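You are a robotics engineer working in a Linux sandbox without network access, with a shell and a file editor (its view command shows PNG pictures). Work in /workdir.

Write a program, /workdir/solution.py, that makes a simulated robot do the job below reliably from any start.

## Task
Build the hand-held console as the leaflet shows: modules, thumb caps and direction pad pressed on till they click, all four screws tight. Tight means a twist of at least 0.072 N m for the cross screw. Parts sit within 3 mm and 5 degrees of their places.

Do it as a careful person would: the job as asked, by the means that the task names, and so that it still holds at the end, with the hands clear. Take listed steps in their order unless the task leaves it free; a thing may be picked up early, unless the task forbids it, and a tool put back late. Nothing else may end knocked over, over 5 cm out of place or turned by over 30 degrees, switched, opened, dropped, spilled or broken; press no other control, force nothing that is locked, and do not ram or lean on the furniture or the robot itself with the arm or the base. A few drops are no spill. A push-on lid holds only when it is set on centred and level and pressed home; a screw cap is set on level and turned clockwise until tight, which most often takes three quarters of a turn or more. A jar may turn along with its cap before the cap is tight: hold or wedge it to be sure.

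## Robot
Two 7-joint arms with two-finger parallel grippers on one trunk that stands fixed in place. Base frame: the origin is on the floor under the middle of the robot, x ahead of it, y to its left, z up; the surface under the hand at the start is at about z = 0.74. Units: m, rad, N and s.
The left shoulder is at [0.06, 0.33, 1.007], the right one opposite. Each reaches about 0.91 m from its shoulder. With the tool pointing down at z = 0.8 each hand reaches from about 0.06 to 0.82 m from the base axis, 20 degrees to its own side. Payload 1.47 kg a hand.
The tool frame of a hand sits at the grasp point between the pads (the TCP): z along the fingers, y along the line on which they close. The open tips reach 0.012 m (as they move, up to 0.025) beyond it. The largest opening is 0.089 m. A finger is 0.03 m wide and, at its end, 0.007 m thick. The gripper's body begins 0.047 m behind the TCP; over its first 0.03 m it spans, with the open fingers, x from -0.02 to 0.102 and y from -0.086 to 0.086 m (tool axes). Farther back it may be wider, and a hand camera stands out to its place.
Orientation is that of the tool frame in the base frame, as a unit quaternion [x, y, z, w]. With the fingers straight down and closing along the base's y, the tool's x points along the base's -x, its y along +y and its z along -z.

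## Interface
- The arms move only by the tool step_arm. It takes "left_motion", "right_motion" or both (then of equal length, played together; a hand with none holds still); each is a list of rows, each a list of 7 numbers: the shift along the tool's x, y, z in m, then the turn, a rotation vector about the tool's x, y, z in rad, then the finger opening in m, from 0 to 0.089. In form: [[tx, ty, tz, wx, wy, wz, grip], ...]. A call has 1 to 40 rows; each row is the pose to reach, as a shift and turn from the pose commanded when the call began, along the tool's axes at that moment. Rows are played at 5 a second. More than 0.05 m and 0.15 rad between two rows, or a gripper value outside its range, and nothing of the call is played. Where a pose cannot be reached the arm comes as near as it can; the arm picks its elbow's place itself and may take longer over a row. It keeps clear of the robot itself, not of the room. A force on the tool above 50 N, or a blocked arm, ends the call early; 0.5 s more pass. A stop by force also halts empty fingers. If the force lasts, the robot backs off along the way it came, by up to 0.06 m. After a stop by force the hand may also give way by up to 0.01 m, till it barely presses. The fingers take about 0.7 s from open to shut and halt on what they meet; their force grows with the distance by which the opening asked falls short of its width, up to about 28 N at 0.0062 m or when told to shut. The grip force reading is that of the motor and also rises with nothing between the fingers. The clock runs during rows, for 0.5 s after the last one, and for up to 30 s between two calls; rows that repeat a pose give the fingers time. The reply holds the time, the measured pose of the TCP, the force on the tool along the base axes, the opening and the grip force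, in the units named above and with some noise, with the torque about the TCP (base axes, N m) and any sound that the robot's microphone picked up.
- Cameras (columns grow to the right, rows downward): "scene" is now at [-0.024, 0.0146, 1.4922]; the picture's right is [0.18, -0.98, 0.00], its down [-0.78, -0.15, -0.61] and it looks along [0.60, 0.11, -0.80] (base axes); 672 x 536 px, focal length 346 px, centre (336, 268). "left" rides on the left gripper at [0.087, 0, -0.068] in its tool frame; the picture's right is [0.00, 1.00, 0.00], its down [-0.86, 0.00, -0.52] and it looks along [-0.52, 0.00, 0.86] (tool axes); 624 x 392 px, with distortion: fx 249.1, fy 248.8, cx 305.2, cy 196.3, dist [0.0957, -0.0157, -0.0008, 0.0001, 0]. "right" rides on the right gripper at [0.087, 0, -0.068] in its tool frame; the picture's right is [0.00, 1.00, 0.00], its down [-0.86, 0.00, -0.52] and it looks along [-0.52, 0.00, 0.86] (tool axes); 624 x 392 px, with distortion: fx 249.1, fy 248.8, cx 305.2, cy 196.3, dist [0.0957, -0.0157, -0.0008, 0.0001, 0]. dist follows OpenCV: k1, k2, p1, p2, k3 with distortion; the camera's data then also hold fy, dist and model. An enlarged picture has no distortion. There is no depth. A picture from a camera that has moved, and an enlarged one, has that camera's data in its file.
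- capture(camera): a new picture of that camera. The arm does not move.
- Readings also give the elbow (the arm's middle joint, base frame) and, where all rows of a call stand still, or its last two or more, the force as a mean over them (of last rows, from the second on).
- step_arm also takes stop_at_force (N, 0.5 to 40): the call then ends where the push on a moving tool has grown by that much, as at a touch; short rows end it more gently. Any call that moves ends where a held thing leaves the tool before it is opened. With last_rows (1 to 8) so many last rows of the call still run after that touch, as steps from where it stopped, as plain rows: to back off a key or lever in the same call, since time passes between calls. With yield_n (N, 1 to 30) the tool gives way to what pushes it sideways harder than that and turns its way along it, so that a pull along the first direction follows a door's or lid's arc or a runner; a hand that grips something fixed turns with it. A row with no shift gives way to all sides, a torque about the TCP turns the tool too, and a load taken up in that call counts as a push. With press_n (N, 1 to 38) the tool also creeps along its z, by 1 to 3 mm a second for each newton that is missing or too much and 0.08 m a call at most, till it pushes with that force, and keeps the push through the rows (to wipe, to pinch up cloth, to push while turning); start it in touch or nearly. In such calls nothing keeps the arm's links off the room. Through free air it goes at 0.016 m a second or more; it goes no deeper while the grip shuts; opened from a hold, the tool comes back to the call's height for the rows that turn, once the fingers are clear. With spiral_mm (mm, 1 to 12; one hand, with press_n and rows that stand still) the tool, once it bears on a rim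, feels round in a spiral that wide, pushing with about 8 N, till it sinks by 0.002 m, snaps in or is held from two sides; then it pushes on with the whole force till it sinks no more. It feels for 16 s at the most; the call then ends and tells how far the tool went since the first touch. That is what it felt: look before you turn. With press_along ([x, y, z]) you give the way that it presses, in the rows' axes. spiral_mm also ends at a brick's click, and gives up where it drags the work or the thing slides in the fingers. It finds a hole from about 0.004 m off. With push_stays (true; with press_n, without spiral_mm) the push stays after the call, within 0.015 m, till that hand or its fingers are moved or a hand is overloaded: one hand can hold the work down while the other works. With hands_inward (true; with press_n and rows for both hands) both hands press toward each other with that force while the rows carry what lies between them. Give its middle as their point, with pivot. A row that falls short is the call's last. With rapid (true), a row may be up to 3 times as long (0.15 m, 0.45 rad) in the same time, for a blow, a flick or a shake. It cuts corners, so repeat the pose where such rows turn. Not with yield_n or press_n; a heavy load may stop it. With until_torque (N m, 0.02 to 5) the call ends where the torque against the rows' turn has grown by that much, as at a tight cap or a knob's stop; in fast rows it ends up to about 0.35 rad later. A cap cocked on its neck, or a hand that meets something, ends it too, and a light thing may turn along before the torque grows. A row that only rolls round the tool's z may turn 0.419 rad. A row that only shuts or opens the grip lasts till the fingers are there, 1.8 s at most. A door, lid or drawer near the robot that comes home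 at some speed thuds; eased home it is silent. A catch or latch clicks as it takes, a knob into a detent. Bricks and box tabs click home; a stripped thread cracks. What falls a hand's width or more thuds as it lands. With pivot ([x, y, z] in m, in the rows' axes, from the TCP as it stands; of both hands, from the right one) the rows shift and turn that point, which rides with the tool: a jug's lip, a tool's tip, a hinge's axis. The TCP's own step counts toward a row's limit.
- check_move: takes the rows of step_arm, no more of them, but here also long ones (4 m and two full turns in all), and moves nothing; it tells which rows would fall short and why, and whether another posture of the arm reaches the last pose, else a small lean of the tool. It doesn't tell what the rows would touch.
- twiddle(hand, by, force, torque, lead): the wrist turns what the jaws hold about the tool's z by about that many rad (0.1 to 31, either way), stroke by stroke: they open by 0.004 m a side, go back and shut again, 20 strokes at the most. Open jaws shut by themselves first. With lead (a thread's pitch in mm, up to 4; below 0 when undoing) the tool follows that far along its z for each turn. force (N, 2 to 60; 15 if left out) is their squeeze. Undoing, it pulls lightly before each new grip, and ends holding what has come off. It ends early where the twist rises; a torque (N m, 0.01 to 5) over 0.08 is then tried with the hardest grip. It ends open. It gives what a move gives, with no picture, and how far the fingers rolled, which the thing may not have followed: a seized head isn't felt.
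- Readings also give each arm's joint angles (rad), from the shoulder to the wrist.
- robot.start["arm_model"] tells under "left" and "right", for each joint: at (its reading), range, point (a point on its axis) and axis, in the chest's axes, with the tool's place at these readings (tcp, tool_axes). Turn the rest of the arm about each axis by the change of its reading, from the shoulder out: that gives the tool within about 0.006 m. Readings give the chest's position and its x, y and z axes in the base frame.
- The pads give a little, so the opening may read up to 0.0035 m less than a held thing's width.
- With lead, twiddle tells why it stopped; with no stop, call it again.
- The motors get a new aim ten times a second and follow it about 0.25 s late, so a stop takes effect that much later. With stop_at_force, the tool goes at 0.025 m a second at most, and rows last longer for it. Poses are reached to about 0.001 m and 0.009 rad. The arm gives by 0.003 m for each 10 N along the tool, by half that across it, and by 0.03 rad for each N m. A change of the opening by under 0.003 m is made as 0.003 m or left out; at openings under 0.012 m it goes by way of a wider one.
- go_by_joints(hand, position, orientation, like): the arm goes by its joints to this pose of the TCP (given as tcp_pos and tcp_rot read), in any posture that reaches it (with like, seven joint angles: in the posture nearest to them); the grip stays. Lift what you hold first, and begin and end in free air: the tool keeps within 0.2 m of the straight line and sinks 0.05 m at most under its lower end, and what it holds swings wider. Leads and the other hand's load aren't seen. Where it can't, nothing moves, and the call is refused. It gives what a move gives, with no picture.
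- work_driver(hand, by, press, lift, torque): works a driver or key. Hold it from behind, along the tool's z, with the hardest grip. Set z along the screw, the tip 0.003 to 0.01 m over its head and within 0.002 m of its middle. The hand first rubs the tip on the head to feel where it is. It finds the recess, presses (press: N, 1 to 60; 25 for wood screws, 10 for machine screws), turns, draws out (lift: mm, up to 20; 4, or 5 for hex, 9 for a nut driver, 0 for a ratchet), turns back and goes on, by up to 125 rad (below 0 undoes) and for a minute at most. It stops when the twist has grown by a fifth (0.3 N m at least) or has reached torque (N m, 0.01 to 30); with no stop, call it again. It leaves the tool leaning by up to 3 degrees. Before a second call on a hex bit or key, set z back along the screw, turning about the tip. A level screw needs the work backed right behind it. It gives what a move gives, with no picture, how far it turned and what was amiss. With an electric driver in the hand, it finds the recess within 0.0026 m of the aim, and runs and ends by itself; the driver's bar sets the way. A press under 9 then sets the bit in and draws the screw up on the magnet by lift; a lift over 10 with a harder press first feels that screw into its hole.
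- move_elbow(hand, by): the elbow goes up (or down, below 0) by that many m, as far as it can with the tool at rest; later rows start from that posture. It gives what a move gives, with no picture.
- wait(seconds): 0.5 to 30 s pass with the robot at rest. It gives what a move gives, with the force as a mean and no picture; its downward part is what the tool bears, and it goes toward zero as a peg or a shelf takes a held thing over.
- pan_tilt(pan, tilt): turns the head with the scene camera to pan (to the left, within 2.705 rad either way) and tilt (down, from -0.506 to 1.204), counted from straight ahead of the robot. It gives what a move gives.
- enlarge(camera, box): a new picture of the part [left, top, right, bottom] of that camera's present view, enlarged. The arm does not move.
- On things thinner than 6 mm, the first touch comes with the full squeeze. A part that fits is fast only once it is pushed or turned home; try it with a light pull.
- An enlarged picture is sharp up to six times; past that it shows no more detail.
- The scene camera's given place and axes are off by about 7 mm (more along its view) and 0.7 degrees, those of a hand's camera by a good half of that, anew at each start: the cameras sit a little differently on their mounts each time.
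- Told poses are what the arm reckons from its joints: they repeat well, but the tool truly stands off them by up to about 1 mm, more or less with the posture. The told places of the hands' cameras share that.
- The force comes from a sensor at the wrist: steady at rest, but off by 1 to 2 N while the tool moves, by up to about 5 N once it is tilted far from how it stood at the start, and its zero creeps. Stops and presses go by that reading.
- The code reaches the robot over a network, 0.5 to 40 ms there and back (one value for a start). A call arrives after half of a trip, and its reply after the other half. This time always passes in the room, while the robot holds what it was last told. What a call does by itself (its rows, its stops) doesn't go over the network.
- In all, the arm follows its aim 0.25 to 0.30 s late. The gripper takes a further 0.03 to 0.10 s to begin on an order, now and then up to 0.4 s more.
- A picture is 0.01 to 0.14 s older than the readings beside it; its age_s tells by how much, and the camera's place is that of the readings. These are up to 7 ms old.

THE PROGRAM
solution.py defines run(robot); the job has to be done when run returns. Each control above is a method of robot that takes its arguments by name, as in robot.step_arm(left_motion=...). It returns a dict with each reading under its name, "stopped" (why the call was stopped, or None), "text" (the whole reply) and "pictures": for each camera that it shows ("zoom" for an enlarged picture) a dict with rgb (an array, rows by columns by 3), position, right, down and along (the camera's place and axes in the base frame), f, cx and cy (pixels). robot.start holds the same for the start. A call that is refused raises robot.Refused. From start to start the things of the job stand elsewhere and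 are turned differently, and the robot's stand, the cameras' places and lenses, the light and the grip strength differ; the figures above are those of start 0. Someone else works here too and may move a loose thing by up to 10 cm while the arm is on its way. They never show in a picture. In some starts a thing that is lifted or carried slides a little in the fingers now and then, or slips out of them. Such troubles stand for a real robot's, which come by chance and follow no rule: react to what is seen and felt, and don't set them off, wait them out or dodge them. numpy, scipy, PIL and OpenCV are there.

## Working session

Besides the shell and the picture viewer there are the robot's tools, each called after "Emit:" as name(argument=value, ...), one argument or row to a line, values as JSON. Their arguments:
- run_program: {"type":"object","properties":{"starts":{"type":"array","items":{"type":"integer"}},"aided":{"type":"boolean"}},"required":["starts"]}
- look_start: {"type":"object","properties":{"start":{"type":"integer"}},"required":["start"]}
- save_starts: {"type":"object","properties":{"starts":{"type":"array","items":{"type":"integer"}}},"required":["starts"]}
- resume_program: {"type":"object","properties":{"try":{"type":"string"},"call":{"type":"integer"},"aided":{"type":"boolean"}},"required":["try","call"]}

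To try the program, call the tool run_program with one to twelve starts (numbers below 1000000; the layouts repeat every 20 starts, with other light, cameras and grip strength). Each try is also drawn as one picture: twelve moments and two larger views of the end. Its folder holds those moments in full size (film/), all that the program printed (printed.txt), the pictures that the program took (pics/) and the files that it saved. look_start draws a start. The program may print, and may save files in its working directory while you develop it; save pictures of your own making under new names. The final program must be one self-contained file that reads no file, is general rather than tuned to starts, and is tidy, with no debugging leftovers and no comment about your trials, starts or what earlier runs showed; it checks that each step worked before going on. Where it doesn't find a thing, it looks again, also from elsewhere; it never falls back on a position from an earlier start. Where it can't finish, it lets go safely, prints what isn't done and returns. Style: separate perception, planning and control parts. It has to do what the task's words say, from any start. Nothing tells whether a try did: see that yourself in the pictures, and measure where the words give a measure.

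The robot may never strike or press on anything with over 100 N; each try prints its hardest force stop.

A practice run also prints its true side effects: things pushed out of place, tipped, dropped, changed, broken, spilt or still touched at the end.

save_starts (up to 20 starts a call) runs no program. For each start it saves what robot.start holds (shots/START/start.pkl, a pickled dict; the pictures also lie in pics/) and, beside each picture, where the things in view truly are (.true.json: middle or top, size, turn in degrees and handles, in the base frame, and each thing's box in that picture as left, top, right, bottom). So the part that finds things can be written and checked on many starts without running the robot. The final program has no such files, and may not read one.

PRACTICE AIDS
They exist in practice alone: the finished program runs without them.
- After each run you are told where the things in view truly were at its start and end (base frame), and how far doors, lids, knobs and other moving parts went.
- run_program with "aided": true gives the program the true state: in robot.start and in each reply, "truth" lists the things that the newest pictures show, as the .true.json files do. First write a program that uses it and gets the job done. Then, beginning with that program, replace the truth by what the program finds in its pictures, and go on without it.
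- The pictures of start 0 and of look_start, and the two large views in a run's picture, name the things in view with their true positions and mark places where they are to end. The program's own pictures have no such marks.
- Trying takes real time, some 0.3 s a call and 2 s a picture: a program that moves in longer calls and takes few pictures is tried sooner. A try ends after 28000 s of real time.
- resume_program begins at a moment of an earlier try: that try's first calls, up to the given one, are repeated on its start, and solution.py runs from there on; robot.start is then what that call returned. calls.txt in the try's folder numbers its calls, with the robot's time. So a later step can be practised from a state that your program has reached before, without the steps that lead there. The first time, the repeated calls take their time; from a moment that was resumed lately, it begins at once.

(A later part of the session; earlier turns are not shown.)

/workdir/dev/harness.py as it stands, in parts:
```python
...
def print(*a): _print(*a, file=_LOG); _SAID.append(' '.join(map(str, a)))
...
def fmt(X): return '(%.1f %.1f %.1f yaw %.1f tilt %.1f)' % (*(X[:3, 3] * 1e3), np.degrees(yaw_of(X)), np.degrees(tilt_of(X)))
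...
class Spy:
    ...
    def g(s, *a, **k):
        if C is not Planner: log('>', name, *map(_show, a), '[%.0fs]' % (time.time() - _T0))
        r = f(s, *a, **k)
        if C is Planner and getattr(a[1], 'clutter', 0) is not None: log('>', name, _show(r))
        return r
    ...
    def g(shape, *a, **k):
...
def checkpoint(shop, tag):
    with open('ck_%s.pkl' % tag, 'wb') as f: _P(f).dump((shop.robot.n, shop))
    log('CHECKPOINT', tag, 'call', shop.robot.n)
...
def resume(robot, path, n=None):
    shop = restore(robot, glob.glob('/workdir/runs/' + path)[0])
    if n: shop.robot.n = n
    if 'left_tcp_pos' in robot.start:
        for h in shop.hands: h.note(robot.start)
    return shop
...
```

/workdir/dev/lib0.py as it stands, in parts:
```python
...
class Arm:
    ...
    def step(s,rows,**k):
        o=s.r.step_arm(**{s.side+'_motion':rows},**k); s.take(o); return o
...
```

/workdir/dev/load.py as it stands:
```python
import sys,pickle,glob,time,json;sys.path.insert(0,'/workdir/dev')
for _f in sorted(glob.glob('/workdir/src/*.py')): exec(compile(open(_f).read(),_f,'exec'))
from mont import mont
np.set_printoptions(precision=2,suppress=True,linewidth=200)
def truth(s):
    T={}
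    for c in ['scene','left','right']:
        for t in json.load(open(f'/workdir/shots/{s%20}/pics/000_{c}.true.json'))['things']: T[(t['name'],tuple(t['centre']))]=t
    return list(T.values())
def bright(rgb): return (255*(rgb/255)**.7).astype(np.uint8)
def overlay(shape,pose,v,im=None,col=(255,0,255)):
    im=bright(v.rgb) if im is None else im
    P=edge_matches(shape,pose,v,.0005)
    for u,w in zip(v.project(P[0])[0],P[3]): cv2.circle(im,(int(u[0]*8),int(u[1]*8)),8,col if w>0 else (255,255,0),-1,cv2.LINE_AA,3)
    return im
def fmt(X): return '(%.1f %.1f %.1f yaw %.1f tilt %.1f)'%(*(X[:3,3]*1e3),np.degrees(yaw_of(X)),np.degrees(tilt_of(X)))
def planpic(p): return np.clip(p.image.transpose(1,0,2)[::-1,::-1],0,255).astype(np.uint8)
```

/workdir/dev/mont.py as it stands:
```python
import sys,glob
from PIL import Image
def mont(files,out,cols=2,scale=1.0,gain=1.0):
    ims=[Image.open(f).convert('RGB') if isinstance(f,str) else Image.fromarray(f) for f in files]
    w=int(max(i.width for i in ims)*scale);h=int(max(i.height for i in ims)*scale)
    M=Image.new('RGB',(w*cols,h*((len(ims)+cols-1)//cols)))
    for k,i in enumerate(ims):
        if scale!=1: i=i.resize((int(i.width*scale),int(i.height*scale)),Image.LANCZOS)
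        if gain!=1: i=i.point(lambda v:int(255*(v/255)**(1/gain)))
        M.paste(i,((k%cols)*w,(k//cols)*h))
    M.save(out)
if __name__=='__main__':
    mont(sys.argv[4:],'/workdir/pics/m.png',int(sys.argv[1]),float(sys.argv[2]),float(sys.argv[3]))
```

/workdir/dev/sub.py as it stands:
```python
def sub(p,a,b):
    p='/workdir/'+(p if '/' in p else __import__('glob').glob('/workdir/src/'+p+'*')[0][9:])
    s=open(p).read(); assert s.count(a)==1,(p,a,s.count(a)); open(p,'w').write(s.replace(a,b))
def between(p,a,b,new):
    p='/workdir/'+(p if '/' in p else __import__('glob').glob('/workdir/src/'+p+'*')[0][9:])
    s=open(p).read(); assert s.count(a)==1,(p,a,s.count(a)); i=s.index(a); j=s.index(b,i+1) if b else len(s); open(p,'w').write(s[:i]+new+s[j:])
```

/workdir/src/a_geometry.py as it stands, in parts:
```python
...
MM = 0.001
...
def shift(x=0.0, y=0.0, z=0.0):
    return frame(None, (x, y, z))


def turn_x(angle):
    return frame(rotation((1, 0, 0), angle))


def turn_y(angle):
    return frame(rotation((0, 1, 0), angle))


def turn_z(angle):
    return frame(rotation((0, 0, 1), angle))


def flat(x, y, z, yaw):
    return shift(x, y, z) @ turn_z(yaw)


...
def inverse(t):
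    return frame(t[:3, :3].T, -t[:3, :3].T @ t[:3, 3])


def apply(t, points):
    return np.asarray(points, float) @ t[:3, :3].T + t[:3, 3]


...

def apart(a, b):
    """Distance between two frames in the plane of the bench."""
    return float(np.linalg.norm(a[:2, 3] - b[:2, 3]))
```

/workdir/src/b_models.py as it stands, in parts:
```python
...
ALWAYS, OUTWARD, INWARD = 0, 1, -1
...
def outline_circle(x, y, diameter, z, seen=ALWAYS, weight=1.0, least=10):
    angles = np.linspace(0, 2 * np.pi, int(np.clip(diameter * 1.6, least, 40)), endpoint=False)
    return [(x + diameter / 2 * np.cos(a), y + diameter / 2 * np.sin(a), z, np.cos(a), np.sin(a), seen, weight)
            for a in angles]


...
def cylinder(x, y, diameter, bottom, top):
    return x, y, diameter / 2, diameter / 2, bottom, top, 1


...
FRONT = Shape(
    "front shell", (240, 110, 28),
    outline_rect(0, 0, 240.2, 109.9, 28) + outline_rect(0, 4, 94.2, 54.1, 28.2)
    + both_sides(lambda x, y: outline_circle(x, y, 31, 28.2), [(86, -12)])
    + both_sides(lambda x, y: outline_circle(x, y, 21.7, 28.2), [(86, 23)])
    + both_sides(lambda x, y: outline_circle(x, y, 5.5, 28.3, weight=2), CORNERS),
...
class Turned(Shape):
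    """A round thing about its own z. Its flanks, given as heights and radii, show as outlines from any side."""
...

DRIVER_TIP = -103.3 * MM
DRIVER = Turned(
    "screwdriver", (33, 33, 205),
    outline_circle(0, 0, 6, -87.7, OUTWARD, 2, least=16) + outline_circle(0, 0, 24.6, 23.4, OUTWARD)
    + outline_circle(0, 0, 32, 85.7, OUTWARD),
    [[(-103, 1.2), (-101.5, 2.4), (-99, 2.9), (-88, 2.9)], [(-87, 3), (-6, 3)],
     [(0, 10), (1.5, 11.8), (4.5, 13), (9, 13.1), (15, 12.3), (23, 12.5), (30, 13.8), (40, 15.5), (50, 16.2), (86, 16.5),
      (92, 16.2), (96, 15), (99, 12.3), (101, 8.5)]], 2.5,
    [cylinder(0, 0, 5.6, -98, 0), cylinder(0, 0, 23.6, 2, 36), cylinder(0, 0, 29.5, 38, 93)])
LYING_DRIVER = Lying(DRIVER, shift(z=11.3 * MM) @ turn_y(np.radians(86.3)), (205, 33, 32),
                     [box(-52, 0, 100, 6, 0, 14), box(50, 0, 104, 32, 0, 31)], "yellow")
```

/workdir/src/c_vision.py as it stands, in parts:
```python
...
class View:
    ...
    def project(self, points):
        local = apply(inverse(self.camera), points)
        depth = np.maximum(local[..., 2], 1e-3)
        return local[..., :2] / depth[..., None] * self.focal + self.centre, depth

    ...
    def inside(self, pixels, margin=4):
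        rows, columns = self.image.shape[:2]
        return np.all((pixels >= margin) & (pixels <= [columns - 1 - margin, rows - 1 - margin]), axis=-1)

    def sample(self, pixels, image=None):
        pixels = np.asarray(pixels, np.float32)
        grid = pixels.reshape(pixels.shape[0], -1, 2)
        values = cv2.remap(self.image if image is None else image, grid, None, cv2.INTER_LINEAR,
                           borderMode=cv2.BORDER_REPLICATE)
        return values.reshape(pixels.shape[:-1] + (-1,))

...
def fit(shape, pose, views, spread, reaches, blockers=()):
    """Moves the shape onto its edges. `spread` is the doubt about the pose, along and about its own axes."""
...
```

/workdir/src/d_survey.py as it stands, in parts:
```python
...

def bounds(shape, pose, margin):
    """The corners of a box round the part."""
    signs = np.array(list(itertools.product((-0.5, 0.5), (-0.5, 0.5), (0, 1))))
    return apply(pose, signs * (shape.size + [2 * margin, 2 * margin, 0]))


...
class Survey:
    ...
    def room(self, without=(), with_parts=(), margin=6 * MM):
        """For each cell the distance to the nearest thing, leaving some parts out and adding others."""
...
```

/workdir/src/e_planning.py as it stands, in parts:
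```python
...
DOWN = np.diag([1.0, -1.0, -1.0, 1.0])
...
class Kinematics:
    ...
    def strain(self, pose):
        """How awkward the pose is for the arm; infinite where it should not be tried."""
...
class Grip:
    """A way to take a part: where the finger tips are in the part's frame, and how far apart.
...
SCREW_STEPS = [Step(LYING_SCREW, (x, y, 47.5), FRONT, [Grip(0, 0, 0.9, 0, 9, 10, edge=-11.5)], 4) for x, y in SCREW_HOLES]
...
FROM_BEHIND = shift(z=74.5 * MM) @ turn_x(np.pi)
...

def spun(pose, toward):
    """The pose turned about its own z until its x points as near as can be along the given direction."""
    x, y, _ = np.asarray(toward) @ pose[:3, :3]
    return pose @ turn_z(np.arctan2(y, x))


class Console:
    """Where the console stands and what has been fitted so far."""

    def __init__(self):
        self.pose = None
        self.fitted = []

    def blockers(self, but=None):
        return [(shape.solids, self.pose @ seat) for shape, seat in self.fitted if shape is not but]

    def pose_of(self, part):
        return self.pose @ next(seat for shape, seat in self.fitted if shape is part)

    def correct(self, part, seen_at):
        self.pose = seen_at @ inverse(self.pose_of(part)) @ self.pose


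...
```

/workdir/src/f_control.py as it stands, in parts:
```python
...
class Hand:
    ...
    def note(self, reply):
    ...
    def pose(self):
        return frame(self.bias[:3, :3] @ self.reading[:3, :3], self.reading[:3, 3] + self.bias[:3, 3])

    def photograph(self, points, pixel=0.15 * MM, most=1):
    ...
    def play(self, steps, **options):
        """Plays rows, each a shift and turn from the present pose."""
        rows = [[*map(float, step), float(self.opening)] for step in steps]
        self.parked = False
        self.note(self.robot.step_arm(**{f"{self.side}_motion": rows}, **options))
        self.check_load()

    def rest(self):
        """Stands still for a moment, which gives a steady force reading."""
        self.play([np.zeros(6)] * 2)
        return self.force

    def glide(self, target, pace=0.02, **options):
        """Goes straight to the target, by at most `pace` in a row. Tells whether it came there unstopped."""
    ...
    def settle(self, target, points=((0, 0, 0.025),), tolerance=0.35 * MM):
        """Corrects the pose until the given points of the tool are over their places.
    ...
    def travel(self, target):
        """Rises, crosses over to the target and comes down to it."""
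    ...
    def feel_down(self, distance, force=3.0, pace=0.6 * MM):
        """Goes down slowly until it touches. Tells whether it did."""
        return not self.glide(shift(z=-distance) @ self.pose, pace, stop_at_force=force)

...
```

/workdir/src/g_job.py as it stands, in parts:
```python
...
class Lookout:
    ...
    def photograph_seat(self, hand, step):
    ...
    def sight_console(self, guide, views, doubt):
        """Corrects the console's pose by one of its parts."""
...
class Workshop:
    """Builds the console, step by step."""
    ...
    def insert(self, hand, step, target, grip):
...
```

```bash
cd /workdir; cat > /tmp/e.py <<'E'
import sys; sys.path.insert(0,'dev')
from sub import *
between('b_','DRIVER_TIP =','LYING_DRIVER = ','''DRIVER_TIP = -103.3 * MM
BLADE_RIM = outline_circle(0, 0, 6, -87.7, OUTWARD, 3, least=20)
BLADE_FLANKS = [[(-103, 1.2), (-101.5, 2.4), (-99, 2.9), (-88, 2.9)], [(-87, 3), (-6, 3)]]
HANDLE_FLANK = [(0, 10), (1.5, 11.8), (4.5, 13), (9, 13.1), (15, 12.3), (23, 12.5), (30, 13.8), (40, 15.5), (50, 16.2),
                (86, 16.5), (92, 16.2), (96, 15), (99, 12.3), (101, 8.5)]
DRIVER_SOLIDS = [cylinder(0, 0, 5.6, -98, 0), cylinder(0, 0, 23.6, 2, 36), cylinder(0, 0, 29.5, 38, 93)]
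BLADE = Turned("blade", (6, 6, 103), BLADE_RIM, BLADE_FLANKS, 2.5, DRIVER_SOLIDS)
DRIVER = Turned(
    "screwdriver", (33, 33, 205),
    BLADE_RIM + outline_circle(0, 0, 24.6, 23.4, OUTWARD) + outline_circle(0, 0, 32, 85.7, OUTWARD),
    BLADE_FLANKS + [HANDLE_FLANK], 2.5, DRIVER_SOLIDS)
''')
sub('d_','def bounds(','''def tip_contrast(pose, views):
    """How much darker the screwdriver's black tip looks than the steel behind it, from -1 to 1."""
    contrasts = []
    for view in views:
        facing = spun(pose, view.eye - pose[:3, 3])
        pixels = view.project(apply(facing, np.array([[(2.8 * np.cos(a), 2.8 * np.sin(a), z) for a in (-0.7, 0, 0.7)]
                                                      for z in (-93, -90.5, -85, -81)]) * MM))[0]
        if view.inside(pixels).all():
            black, steel = view.sample(pixels).max(axis=2).reshape(2, -1).mean(axis=1)
            contrasts.append((steel - black) / (steel + black))
    return float(np.mean(contrasts)) if contrasts else 0.0


def blade_fit(pose, views, doubt, swinging):
    """Fits the screwdriver by its blade, seen from behind. It is either shifted, or swung about its handle."""
    pivot = shift(z=0.07)
    spread = [doubt, doubt, 0.3 * MM] + [doubt / 0.17 if swinging else 0.002] * 2 + [1e-4]
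    starts = [pose @ (pivot @ turn_y(-x / 0.17) @ turn_x(y / 0.17) @ inverse(pivot) if swinging else shift(x, y))
              for x in np.arange(-doubt, doubt + 1e-6, 1.5 * MM) for y in (0, -2.5 * MM, 2.5 * MM)]
    fits = [fit(BLADE, start, views, spread, np.array([1.5, 1, 0.6, 0.4]) * MM) for start in starts]
    return max(fits, key=lambda result: result.quality + 2 * tip_contrast(result.pose, views))


def bounds(''')
between('e_','def spun(pose','\n\nclass Console','')
sub('a_','def apart(','''def spun(pose, toward):
    """The pose turned about its own z until its x points as near as can be along the given direction."""
    x, y, _ = np.asarray(toward) @ pose[:3, :3]
    return pose @ turn_z(np.arctan2(y, x))


def apart(''')
E
python3 /tmp/e.py; cat > dev/m12.py <<'E'
def main(robot):
    shop = resume(robot, '028*/ck_behind.pkl'); L = shop.lookout; P = shop.planner
    left, right = shop.hands; h = left; step = SCREW_STEPS[2]
    own = inverse(FROM_BEHIND)
    def target(z, yaw=-0.3):
        head = apply(shop.console.pose, (*step.seat[:2, 3], z))
        return flat(*head, yaw) @ DOWN @ shift(*-apply(own, (0, 0, DRIVER_TIP)))
    def look():
        nonlocal own
        views = L.photograph_seat(h, step); L.sight_console(FRONT, views, 0.008)
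        tip = apply(h.pose @ own, (0, 0, DRIVER_TIP))
        views = h.photograph(tip + np.array([(1, 1, 1), (-1, -1, -1)]) * 0.02, 0.05 * MM)
        r = blade_fit(h.pose @ own, views, 6 * MM, True); own = inverse(h.pose) @ r.pose
        print('tip', apply(own, (0, 0, DRIVER_TIP)) * 1e3, r.quality, tip_contrast(r.pose, views), apply(inverse(shop.console.pose @ shift(*step.seat[:2, 3])) @ r.pose, (0, 0, DRIVER_TIP)) * 1e3)
    h.travel(target(0.075)); look()
    h.travel(target(0.056)); look()
    h.settle(target(0.054), [apply(own, (0, 0, DRIVER_TIP))])
    h.rest(); h.feel_down(0.015, 2); h.rest(); look()
    h.glide(shift(z=0.007) @ h.pose, 3 * MM)
    checkpoint(shop, 'aimed')
    h.note(shop.robot.work_driver(hand=h.side, by=20, press=10, lift=4, torque=0.12)); print(h.text[-600:])
    look()
    checkpoint(shop, 'worked')
E
./mk m12
```

```text
(no output)
```

Emit:
resume_program(
  try="028_start0",
  call=683,
)

```text
start 0: the program ran to its end; ended at 963 s after 23 calls; force stops 0; side effects: hand driver is still touched; picture: runs/031_start0/film.png
truly, at the start (base frame, m): beige back shell middle [0.573, 0.107, 0.76], turned -92.0 degrees; silver flat battery middle [0.385, -0.046, 0.745], turned 127.0 degrees; green main board middle [0.687, 0.122, 0.77], turned -90.0 degrees; black screen middle [0.632, 0.345, 0.757], turned -59.0 degrees; teal front shell middle [0.445, 0.411, 0.754], turned -63.0 degrees; round speaker middle [0.665, -0.201, 0.744], turned 134.0 degrees; round speaker middle [0.461, -0.31, 0.744], turned 36.0 degrees; blue processor module middle [0.424, 0.12, 0.747], turned -41.0 degrees; red amplifier module middle [0.542, -0.322, 0.747], turned -96.0 degrees; black thumb cap middle [0.591, -0.218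, 0.748], turned -160.0 degrees; black thumb cap middle [0.413, -0.238, 0.748], turned -40.0 degrees; orange direction pad middle [0.518, -0.083, 0.747], turned 12.0 degrees; cross screw middle [0.656, -0.18, 0.744], turned 110.0 degrees; cross screw middle [0.765, -0.036, 0.744], turned -73.0 degrees; cross screw middle [0.606, -0.064, 0.744], turned 72.0 degrees; screw block middle [0.654, -0.085, 0.747], turned -90.0 degrees
truly, at the end (base frame, m): beige back shell middle [0.569, 0.108, 0.76], turned -93.0 degrees; green main board middle [0.572, 0.108, 0.769], turned -93.0 degrees; black screen middle [0.573, 0.108, 0.774], turned -93.0 degrees; teal front shell middle [0.568, 0.108, 0.769], turned -93.0 degrees; round speaker middle [0.535, 0.051, 0.747], turned 34.0 degrees; black thumb cap middle [0.591, -0.218, 0.748], turned -160.0 degrees; black thumb cap middle [0.413, -0.238, 0.748], turned -40.0 degrees; orange direction pad middle [0.518, -0.083, 0.747], turned 12.0 degrees; cross screw middle [0.518, -0.001, 0.781], turned -117.0 degrees; cross screw middle [0.765, -0.036, 0.744], turned -73.0 degrees; cross screw middle [0.606, -0.064, 0.744], turned 72.0 degrees; cross screwdriver middle [0.514, 0.002, 0.886], turned 140.0 degrees; screw block middle [0.654, -0.085, 0.747], turned -90.0 degrees; board trestle middle [0.687, 0.122, 0.747], turned -90.0 degrees; leaflet middle [0.883, 0.115, 0.873], turned -90.0 degrees; panel trestle middle [0.514, -0.787, 0.755], turned -90.0 degrees
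tip [ -0.97  -0.81 177.81] 0.8450704225352113 0.11023928970098495 [-3.27 -3.13 73.57]
tip [ -0.5   -0.83 177.81] 0.9154929577464789 0.126053124666214 [-0.4   0.35 56.96]
tip [ -0.18  -0.72 177.79] 0.9420289855072463 0.14862678945064545 [ 0.57  1.12 45.27]
asp_force: 27.9
left_joint angles: [0.545, 0.305, 0.096, 1.67, -0.03, 1.147, -0.007]
left_elbow: [0.1761, 0.2541, 1.2711]
right_tcp_pos: [0.2015, -0.679, 1.0007]
right_tcp_rot: [0.826, -0.564, 0.0, 0.003]
right_force: [-0.1, -0.4, 0.0]
right_moment: [0.04, 0.0, -0.01]
right_grip_width: 0.0499
right_grasp_force: 0.1
right_joint angles: [-1.189, -0.337, 0.005, 2.283, -0.003, 1.192, 0.016]
right_elbow: [0.0429, -0.2861, 1.3008]
chest position: [0.0, 0.0, 1.0071]
chest axes: [[1.0, 0.0, 0.0], [0.0, 1.0, 0.0], [0.0, 0.0, 1.0]]
head pan, tilt: [0.099, 0.881]
turned: 0.07
stopped: the twist has grown
tip [ -2.13  -0.92 177.84] 1.0 0.14743514358997345 [ 1.07  1.14 43.95]
```

```bash
cd /workdir; grep -v '^>' runs/031_start0/log.txt | grep '#' | tail -8 | cut -c1-260
```

```text
  #693 t933 r0.6 step l 2x[-0.92 -0.31  2.94 -4.59  3.67  6.59  0.  ]  p [518.1  -1.4 971.6] F [ 1.1 -0.6 -0.8] M [ 90. 170.   0.] w33.2 g27  
  #694 t934 r0.6 step l 2x[ 0.07  0.21 -0.57  1.82 -7.4  -1.33  0.  ]  p [518.   -2.1 972.1] F [ 0.9 -0.7 -1.2] M [110. 140.  10.] w33.2 g28  
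  #695 t934 r0.5 step l 2x[-0.04 -0.49 -0.06 -4.59  3.67 -1.33  0.  ]  p [518.1  -0.9 972.1] F [ 1.1 -0.5 -0.9] M [ 70. 180.   0.] w33.2 g28  
  #696 t936 r0.5 step l 2x[0. 0. 0. 0. 0. 0. 0.]  p [518.1  -1.1 972.4] F [ 1.1 -0.5 -0.8] M [ 80. 170. -10.] w33.2 g27  
  #697 t940 r3.1 step l 26x[ 0.01 -0.05 15.    0.    0.    0.    0.  ] {'stop_at_force': 2} p [518.4  -1.1 962.5] F [ 1.7 -1.2 -0.2] M [130. 110.   0.] w33.2 g27 stopped in row 21 (left hand): the force on the tool changed by as much as was asked; the commande
  #698 t941 r1.0 step l 2x[0. 0. 0. 0. 0. 0. 0.]  p [518.5  -1.1 962.5] F [ 1.5 -0.6 -0.2] M [ 60. 120.   0.] w33.2 g28  
  #702 t943 r1.2 step l 3x[ 0.01  0.02 -7.    0.    0.    0.    0.  ]  p [517.7  -1.3 969.8] F [ 1.4 -0.5 -1.5] M [ 80. 220.   0.] w33.2 g28  
  #703 t962 r17.5 work l [ 0.55  0.3   0.1   1.67 -0.03  1.15 -0.01] {'by': 20, 'press': 10, 'lift': 4, 'torque': 0.12} p [516.6  -1.2 961.3] F [ 1.3 -0.3  0.1] M [ 60. 180. -10.] w33.2 g28 turned: 0.07 | stopped: the twist has grown STOP:the twist has grown
```

```bash
cd /workdir; cat > dev/m13.py <<'E'
def main(robot):
    shop = resume(robot, '031*/ck_worked.pkl'); L = shop.lookout; P = shop.planner
    left, right = shop.hands; h = left; step = SCREW_STEPS[2]
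    h.play([np.zeros(6)] * 8, press_n=10)
    j0 = h.joints[6]; out = []
    for k in range(26):
        h.play([np.r_[0, 0, 0, 0, 0, 0.03]] * 6, press_n=10)
        m = h.moment - np.cross(h.pose[:3, :3] @ [-0.002, -0.001, 0.178], h.force - [1.3, -0.5, -1.1])
        out.append('%.2f:%.0f/%.0f' % (h.joints[6] - j0, h.moment[2] * 1e3, m[2] * 1e3))
        if 'heard' in h.text: out.append(h.text[h.text.index('heard'):][:80])
    print(*out)
    views = L.photograph_seat(h, step); L.sight_console(FRONT, views, 0.008); print(fmt(shop.console.pose))
E
./mk m13
```

```text
(no output)
```

Emit:
resume_program(
  try="031_start0",
  call=706,
)

```text
start 0: the program ran to its end; ended at 1012 s after 29 calls; force stops 0; side effects: hand driver is still touched; picture: runs/032_start0/film.png
truly, at the start (base frame, m): beige back shell middle [0.573, 0.107, 0.76], turned -92.0 degrees; silver flat battery middle [0.385, -0.046, 0.745], turned 127.0 degrees; green main board middle [0.687, 0.122, 0.77], turned -90.0 degrees; black screen middle [0.632, 0.345, 0.757], turned -59.0 degrees; teal front shell middle [0.445, 0.411, 0.754], turned -63.0 degrees; round speaker middle [0.665, -0.201, 0.744], turned 134.0 degrees; round speaker middle [0.461, -0.31, 0.744], turned 36.0 degrees; blue processor module middle [0.424, 0.12, 0.747], turned -41.0 degrees; red amplifier module middle [0.542, -0.322, 0.747], turned -96.0 degrees; black thumb cap middle [0.591, -0.218, 0.748], turned -160.0 degrees; black thumb cap middle [0.413, -0.238, 0.748], turned -40.0 degrees; orange direction pad middle [0.518, -0.083, 0.747], turned 12.0 degrees; cross screw middle [0.656, -0.18, 0.744], turned 110.0 degrees; cross screw middle [0.765, -0.036, 0.744], turned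 -73.0 degrees; cross screw middle [0.606, -0.064, 0.744], turned 72.0 degrees; screw block middle [0.654, -0.085, 0.747], turned -90.0 degrees
truly, at the end (base frame, m): beige back shell middle [0.608, 0.084, 0.76], turned -114.0 degrees; green main board middle [0.611, 0.082, 0.769], turned -113.0 degrees; black screen middle [0.611, 0.082, 0.774], turned -113.0 degrees; teal front shell middle [0.608, 0.084, 0.769], turned -114.0 degrees; round speaker middle [0.556, 0.043, 0.747], turned 13.0 degrees; black thumb cap middle [0.591, -0.218, 0.748], turned -160.0 degrees; black thumb cap middle [0.413, -0.238, 0.748], turned -40.0 degrees; orange direction pad middle [0.518, -0.083, 0.747], turned 12.0 degrees; cross screw middle [0.522, 0.0, 0.781], turned -157.0 degrees; cross screw middle [0.765, -0.036, 0.744], turned -73.0 degrees; cross screw middle [0.606, -0.064, 0.744], turned 72.0 degrees; cross screwdriver middle [0.519, 0.003, 0.886], turned 83.0 degrees; screw block middle [0.654, -0.085, 0.747], turned -90.0 degrees; board trestle middle [0.708, 0.115, 0.747], turned -109.0 degrees; leaflet middle [0.883, 0.115, 0.873], turned -90.0 degrees; panel trestle middle [0.514, -0.787, 0.755], turned -90.0 degrees
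-0.03:10/12 -0.05:30/30 -0.08:220/220 -0.11:230/233 -0.13:230/231 -0.16:250/250 -0.20:240/241 -0.22:240/241 -0.25:260/260 -0.29:260/265 -0.32:270/271 -0.34:260/262 -0.38:260/265 -0.41:250/254 -0.43:240/243 -0.46:250/254 -0.49:250/255 -0.52:240/245 -0.55:300/304 -0.58:280/282 -0.60:280/285 -0.64:320/325 -0.66:270/274 -0.69:310/312 -0.72:260/265 -0.74:280/282
sight_console < main < run Setback('the console is no longer where it was')
```

```bash
cd /workdir
cat > /tmp/a.py <<'E'
exec(open('/workdir/dev/load.py').read())
st=pickle.load(open('/workdir/shots/0/start.pkl','rb'))
class R: start=st
shop=Workshop(R); shop.planner.room.foot=flat(.85,.1,.74,0)
G=[(lean,roll,Grip(0,0,.9,yaw,9,8,edge=-11.5*(np.sign(lean) or 1),lean=lean,roll=roll,axle=4.7)) for yaw in (0,) for lean in (0,.3,-.3,.6,-.6,.8,-.8) for roll in (0,.12,-.12)]
print(apply(inverse(G[3][2].tool),(0,0,.0047))*1e3, G[3][2].tool[:3,2], apply(inverse(G[6][2].tool),(0,0,.0047))*1e3,apply(inverse(G[1][2].tool),(0,0,.0047))*1e3)
for s in range(20):
    S=[t for t in truth(s) if 'screw' in t['name'] and 'block' not in t['name']]
    out=[]
    for t in S:
        X=flat(*t['centre'][:2],.74,np.radians(t['yaw']))
        d=[np.linalg.norm(X[:2,3]-h.arm.shoulder[:2]) for h in shop.hands]
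        if min(d)>.69:
            ok=sorted((g.slant,h.side[0],l,r) for h in shop.hands for l,r,g in G if h.arm.strain(X@g.tool)<2)
            out.append((t['centre'][:2],t['yaw'],'%.3f'%min(d),[o[1:] for o in ok[:2]]))
    print(s,len(S),{(t['name'],tuple(t['size'])) for t in S if t['name']!='cross screw'},out)
E
python3 /tmp/a.py
```

```text
[-10.47   0.    21.49] [ 0.3   0.   -0.96] [10.47  0.   21.49] [-11.5    0.    23.04]
0 3 set() [([0.765, -0.036], -73.0, '0.764', [('l', 0.6, 0), ('l', 0.6, 0.12)])]
1 4 set() []
2 4 set() [([0.705, -0.066], 133.0, '0.697', [('r', 0, 0), ('r', 0, -0.12)])]
3 4 set() []
4 4 set() []
5 4 set() [([0.751, -0.172], -15.0, '0.709', [('r', 0, 0), ('r', 0, 0.12)]), ([0.807, -0.102], 65.0, '0.781', [('r', 0.3, -0.12), ('r', 0.6, 0)])]
6 4 set() [([0.742, 0.075], -19.0, '0.728', [('l', 0.3, 0), ('l', 0.3, -0.12)])]
7 4 set() []
8 4 set() []
9 4 set() [([0.819, -0.349], 17.0, '0.759', [('r', 0.3, 0), ('r', 0.3, -0.12)])]
10 4 set() []
11 4 set() [([0.739, -0.059], 111.0, '0.731', [('r', 0, -0.12), ('l', -0.3, -0.12)])]
12 4 set() []
13 4 set() []
14 4 set() []
15 4 set() []
16 4 set() [([0.766, -0.432], -170.0, '0.713', [('r', 0, 0), ('r', 0, -0.12)])]
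17 4 set() []
18 4 set() []
19 4 set() []
```

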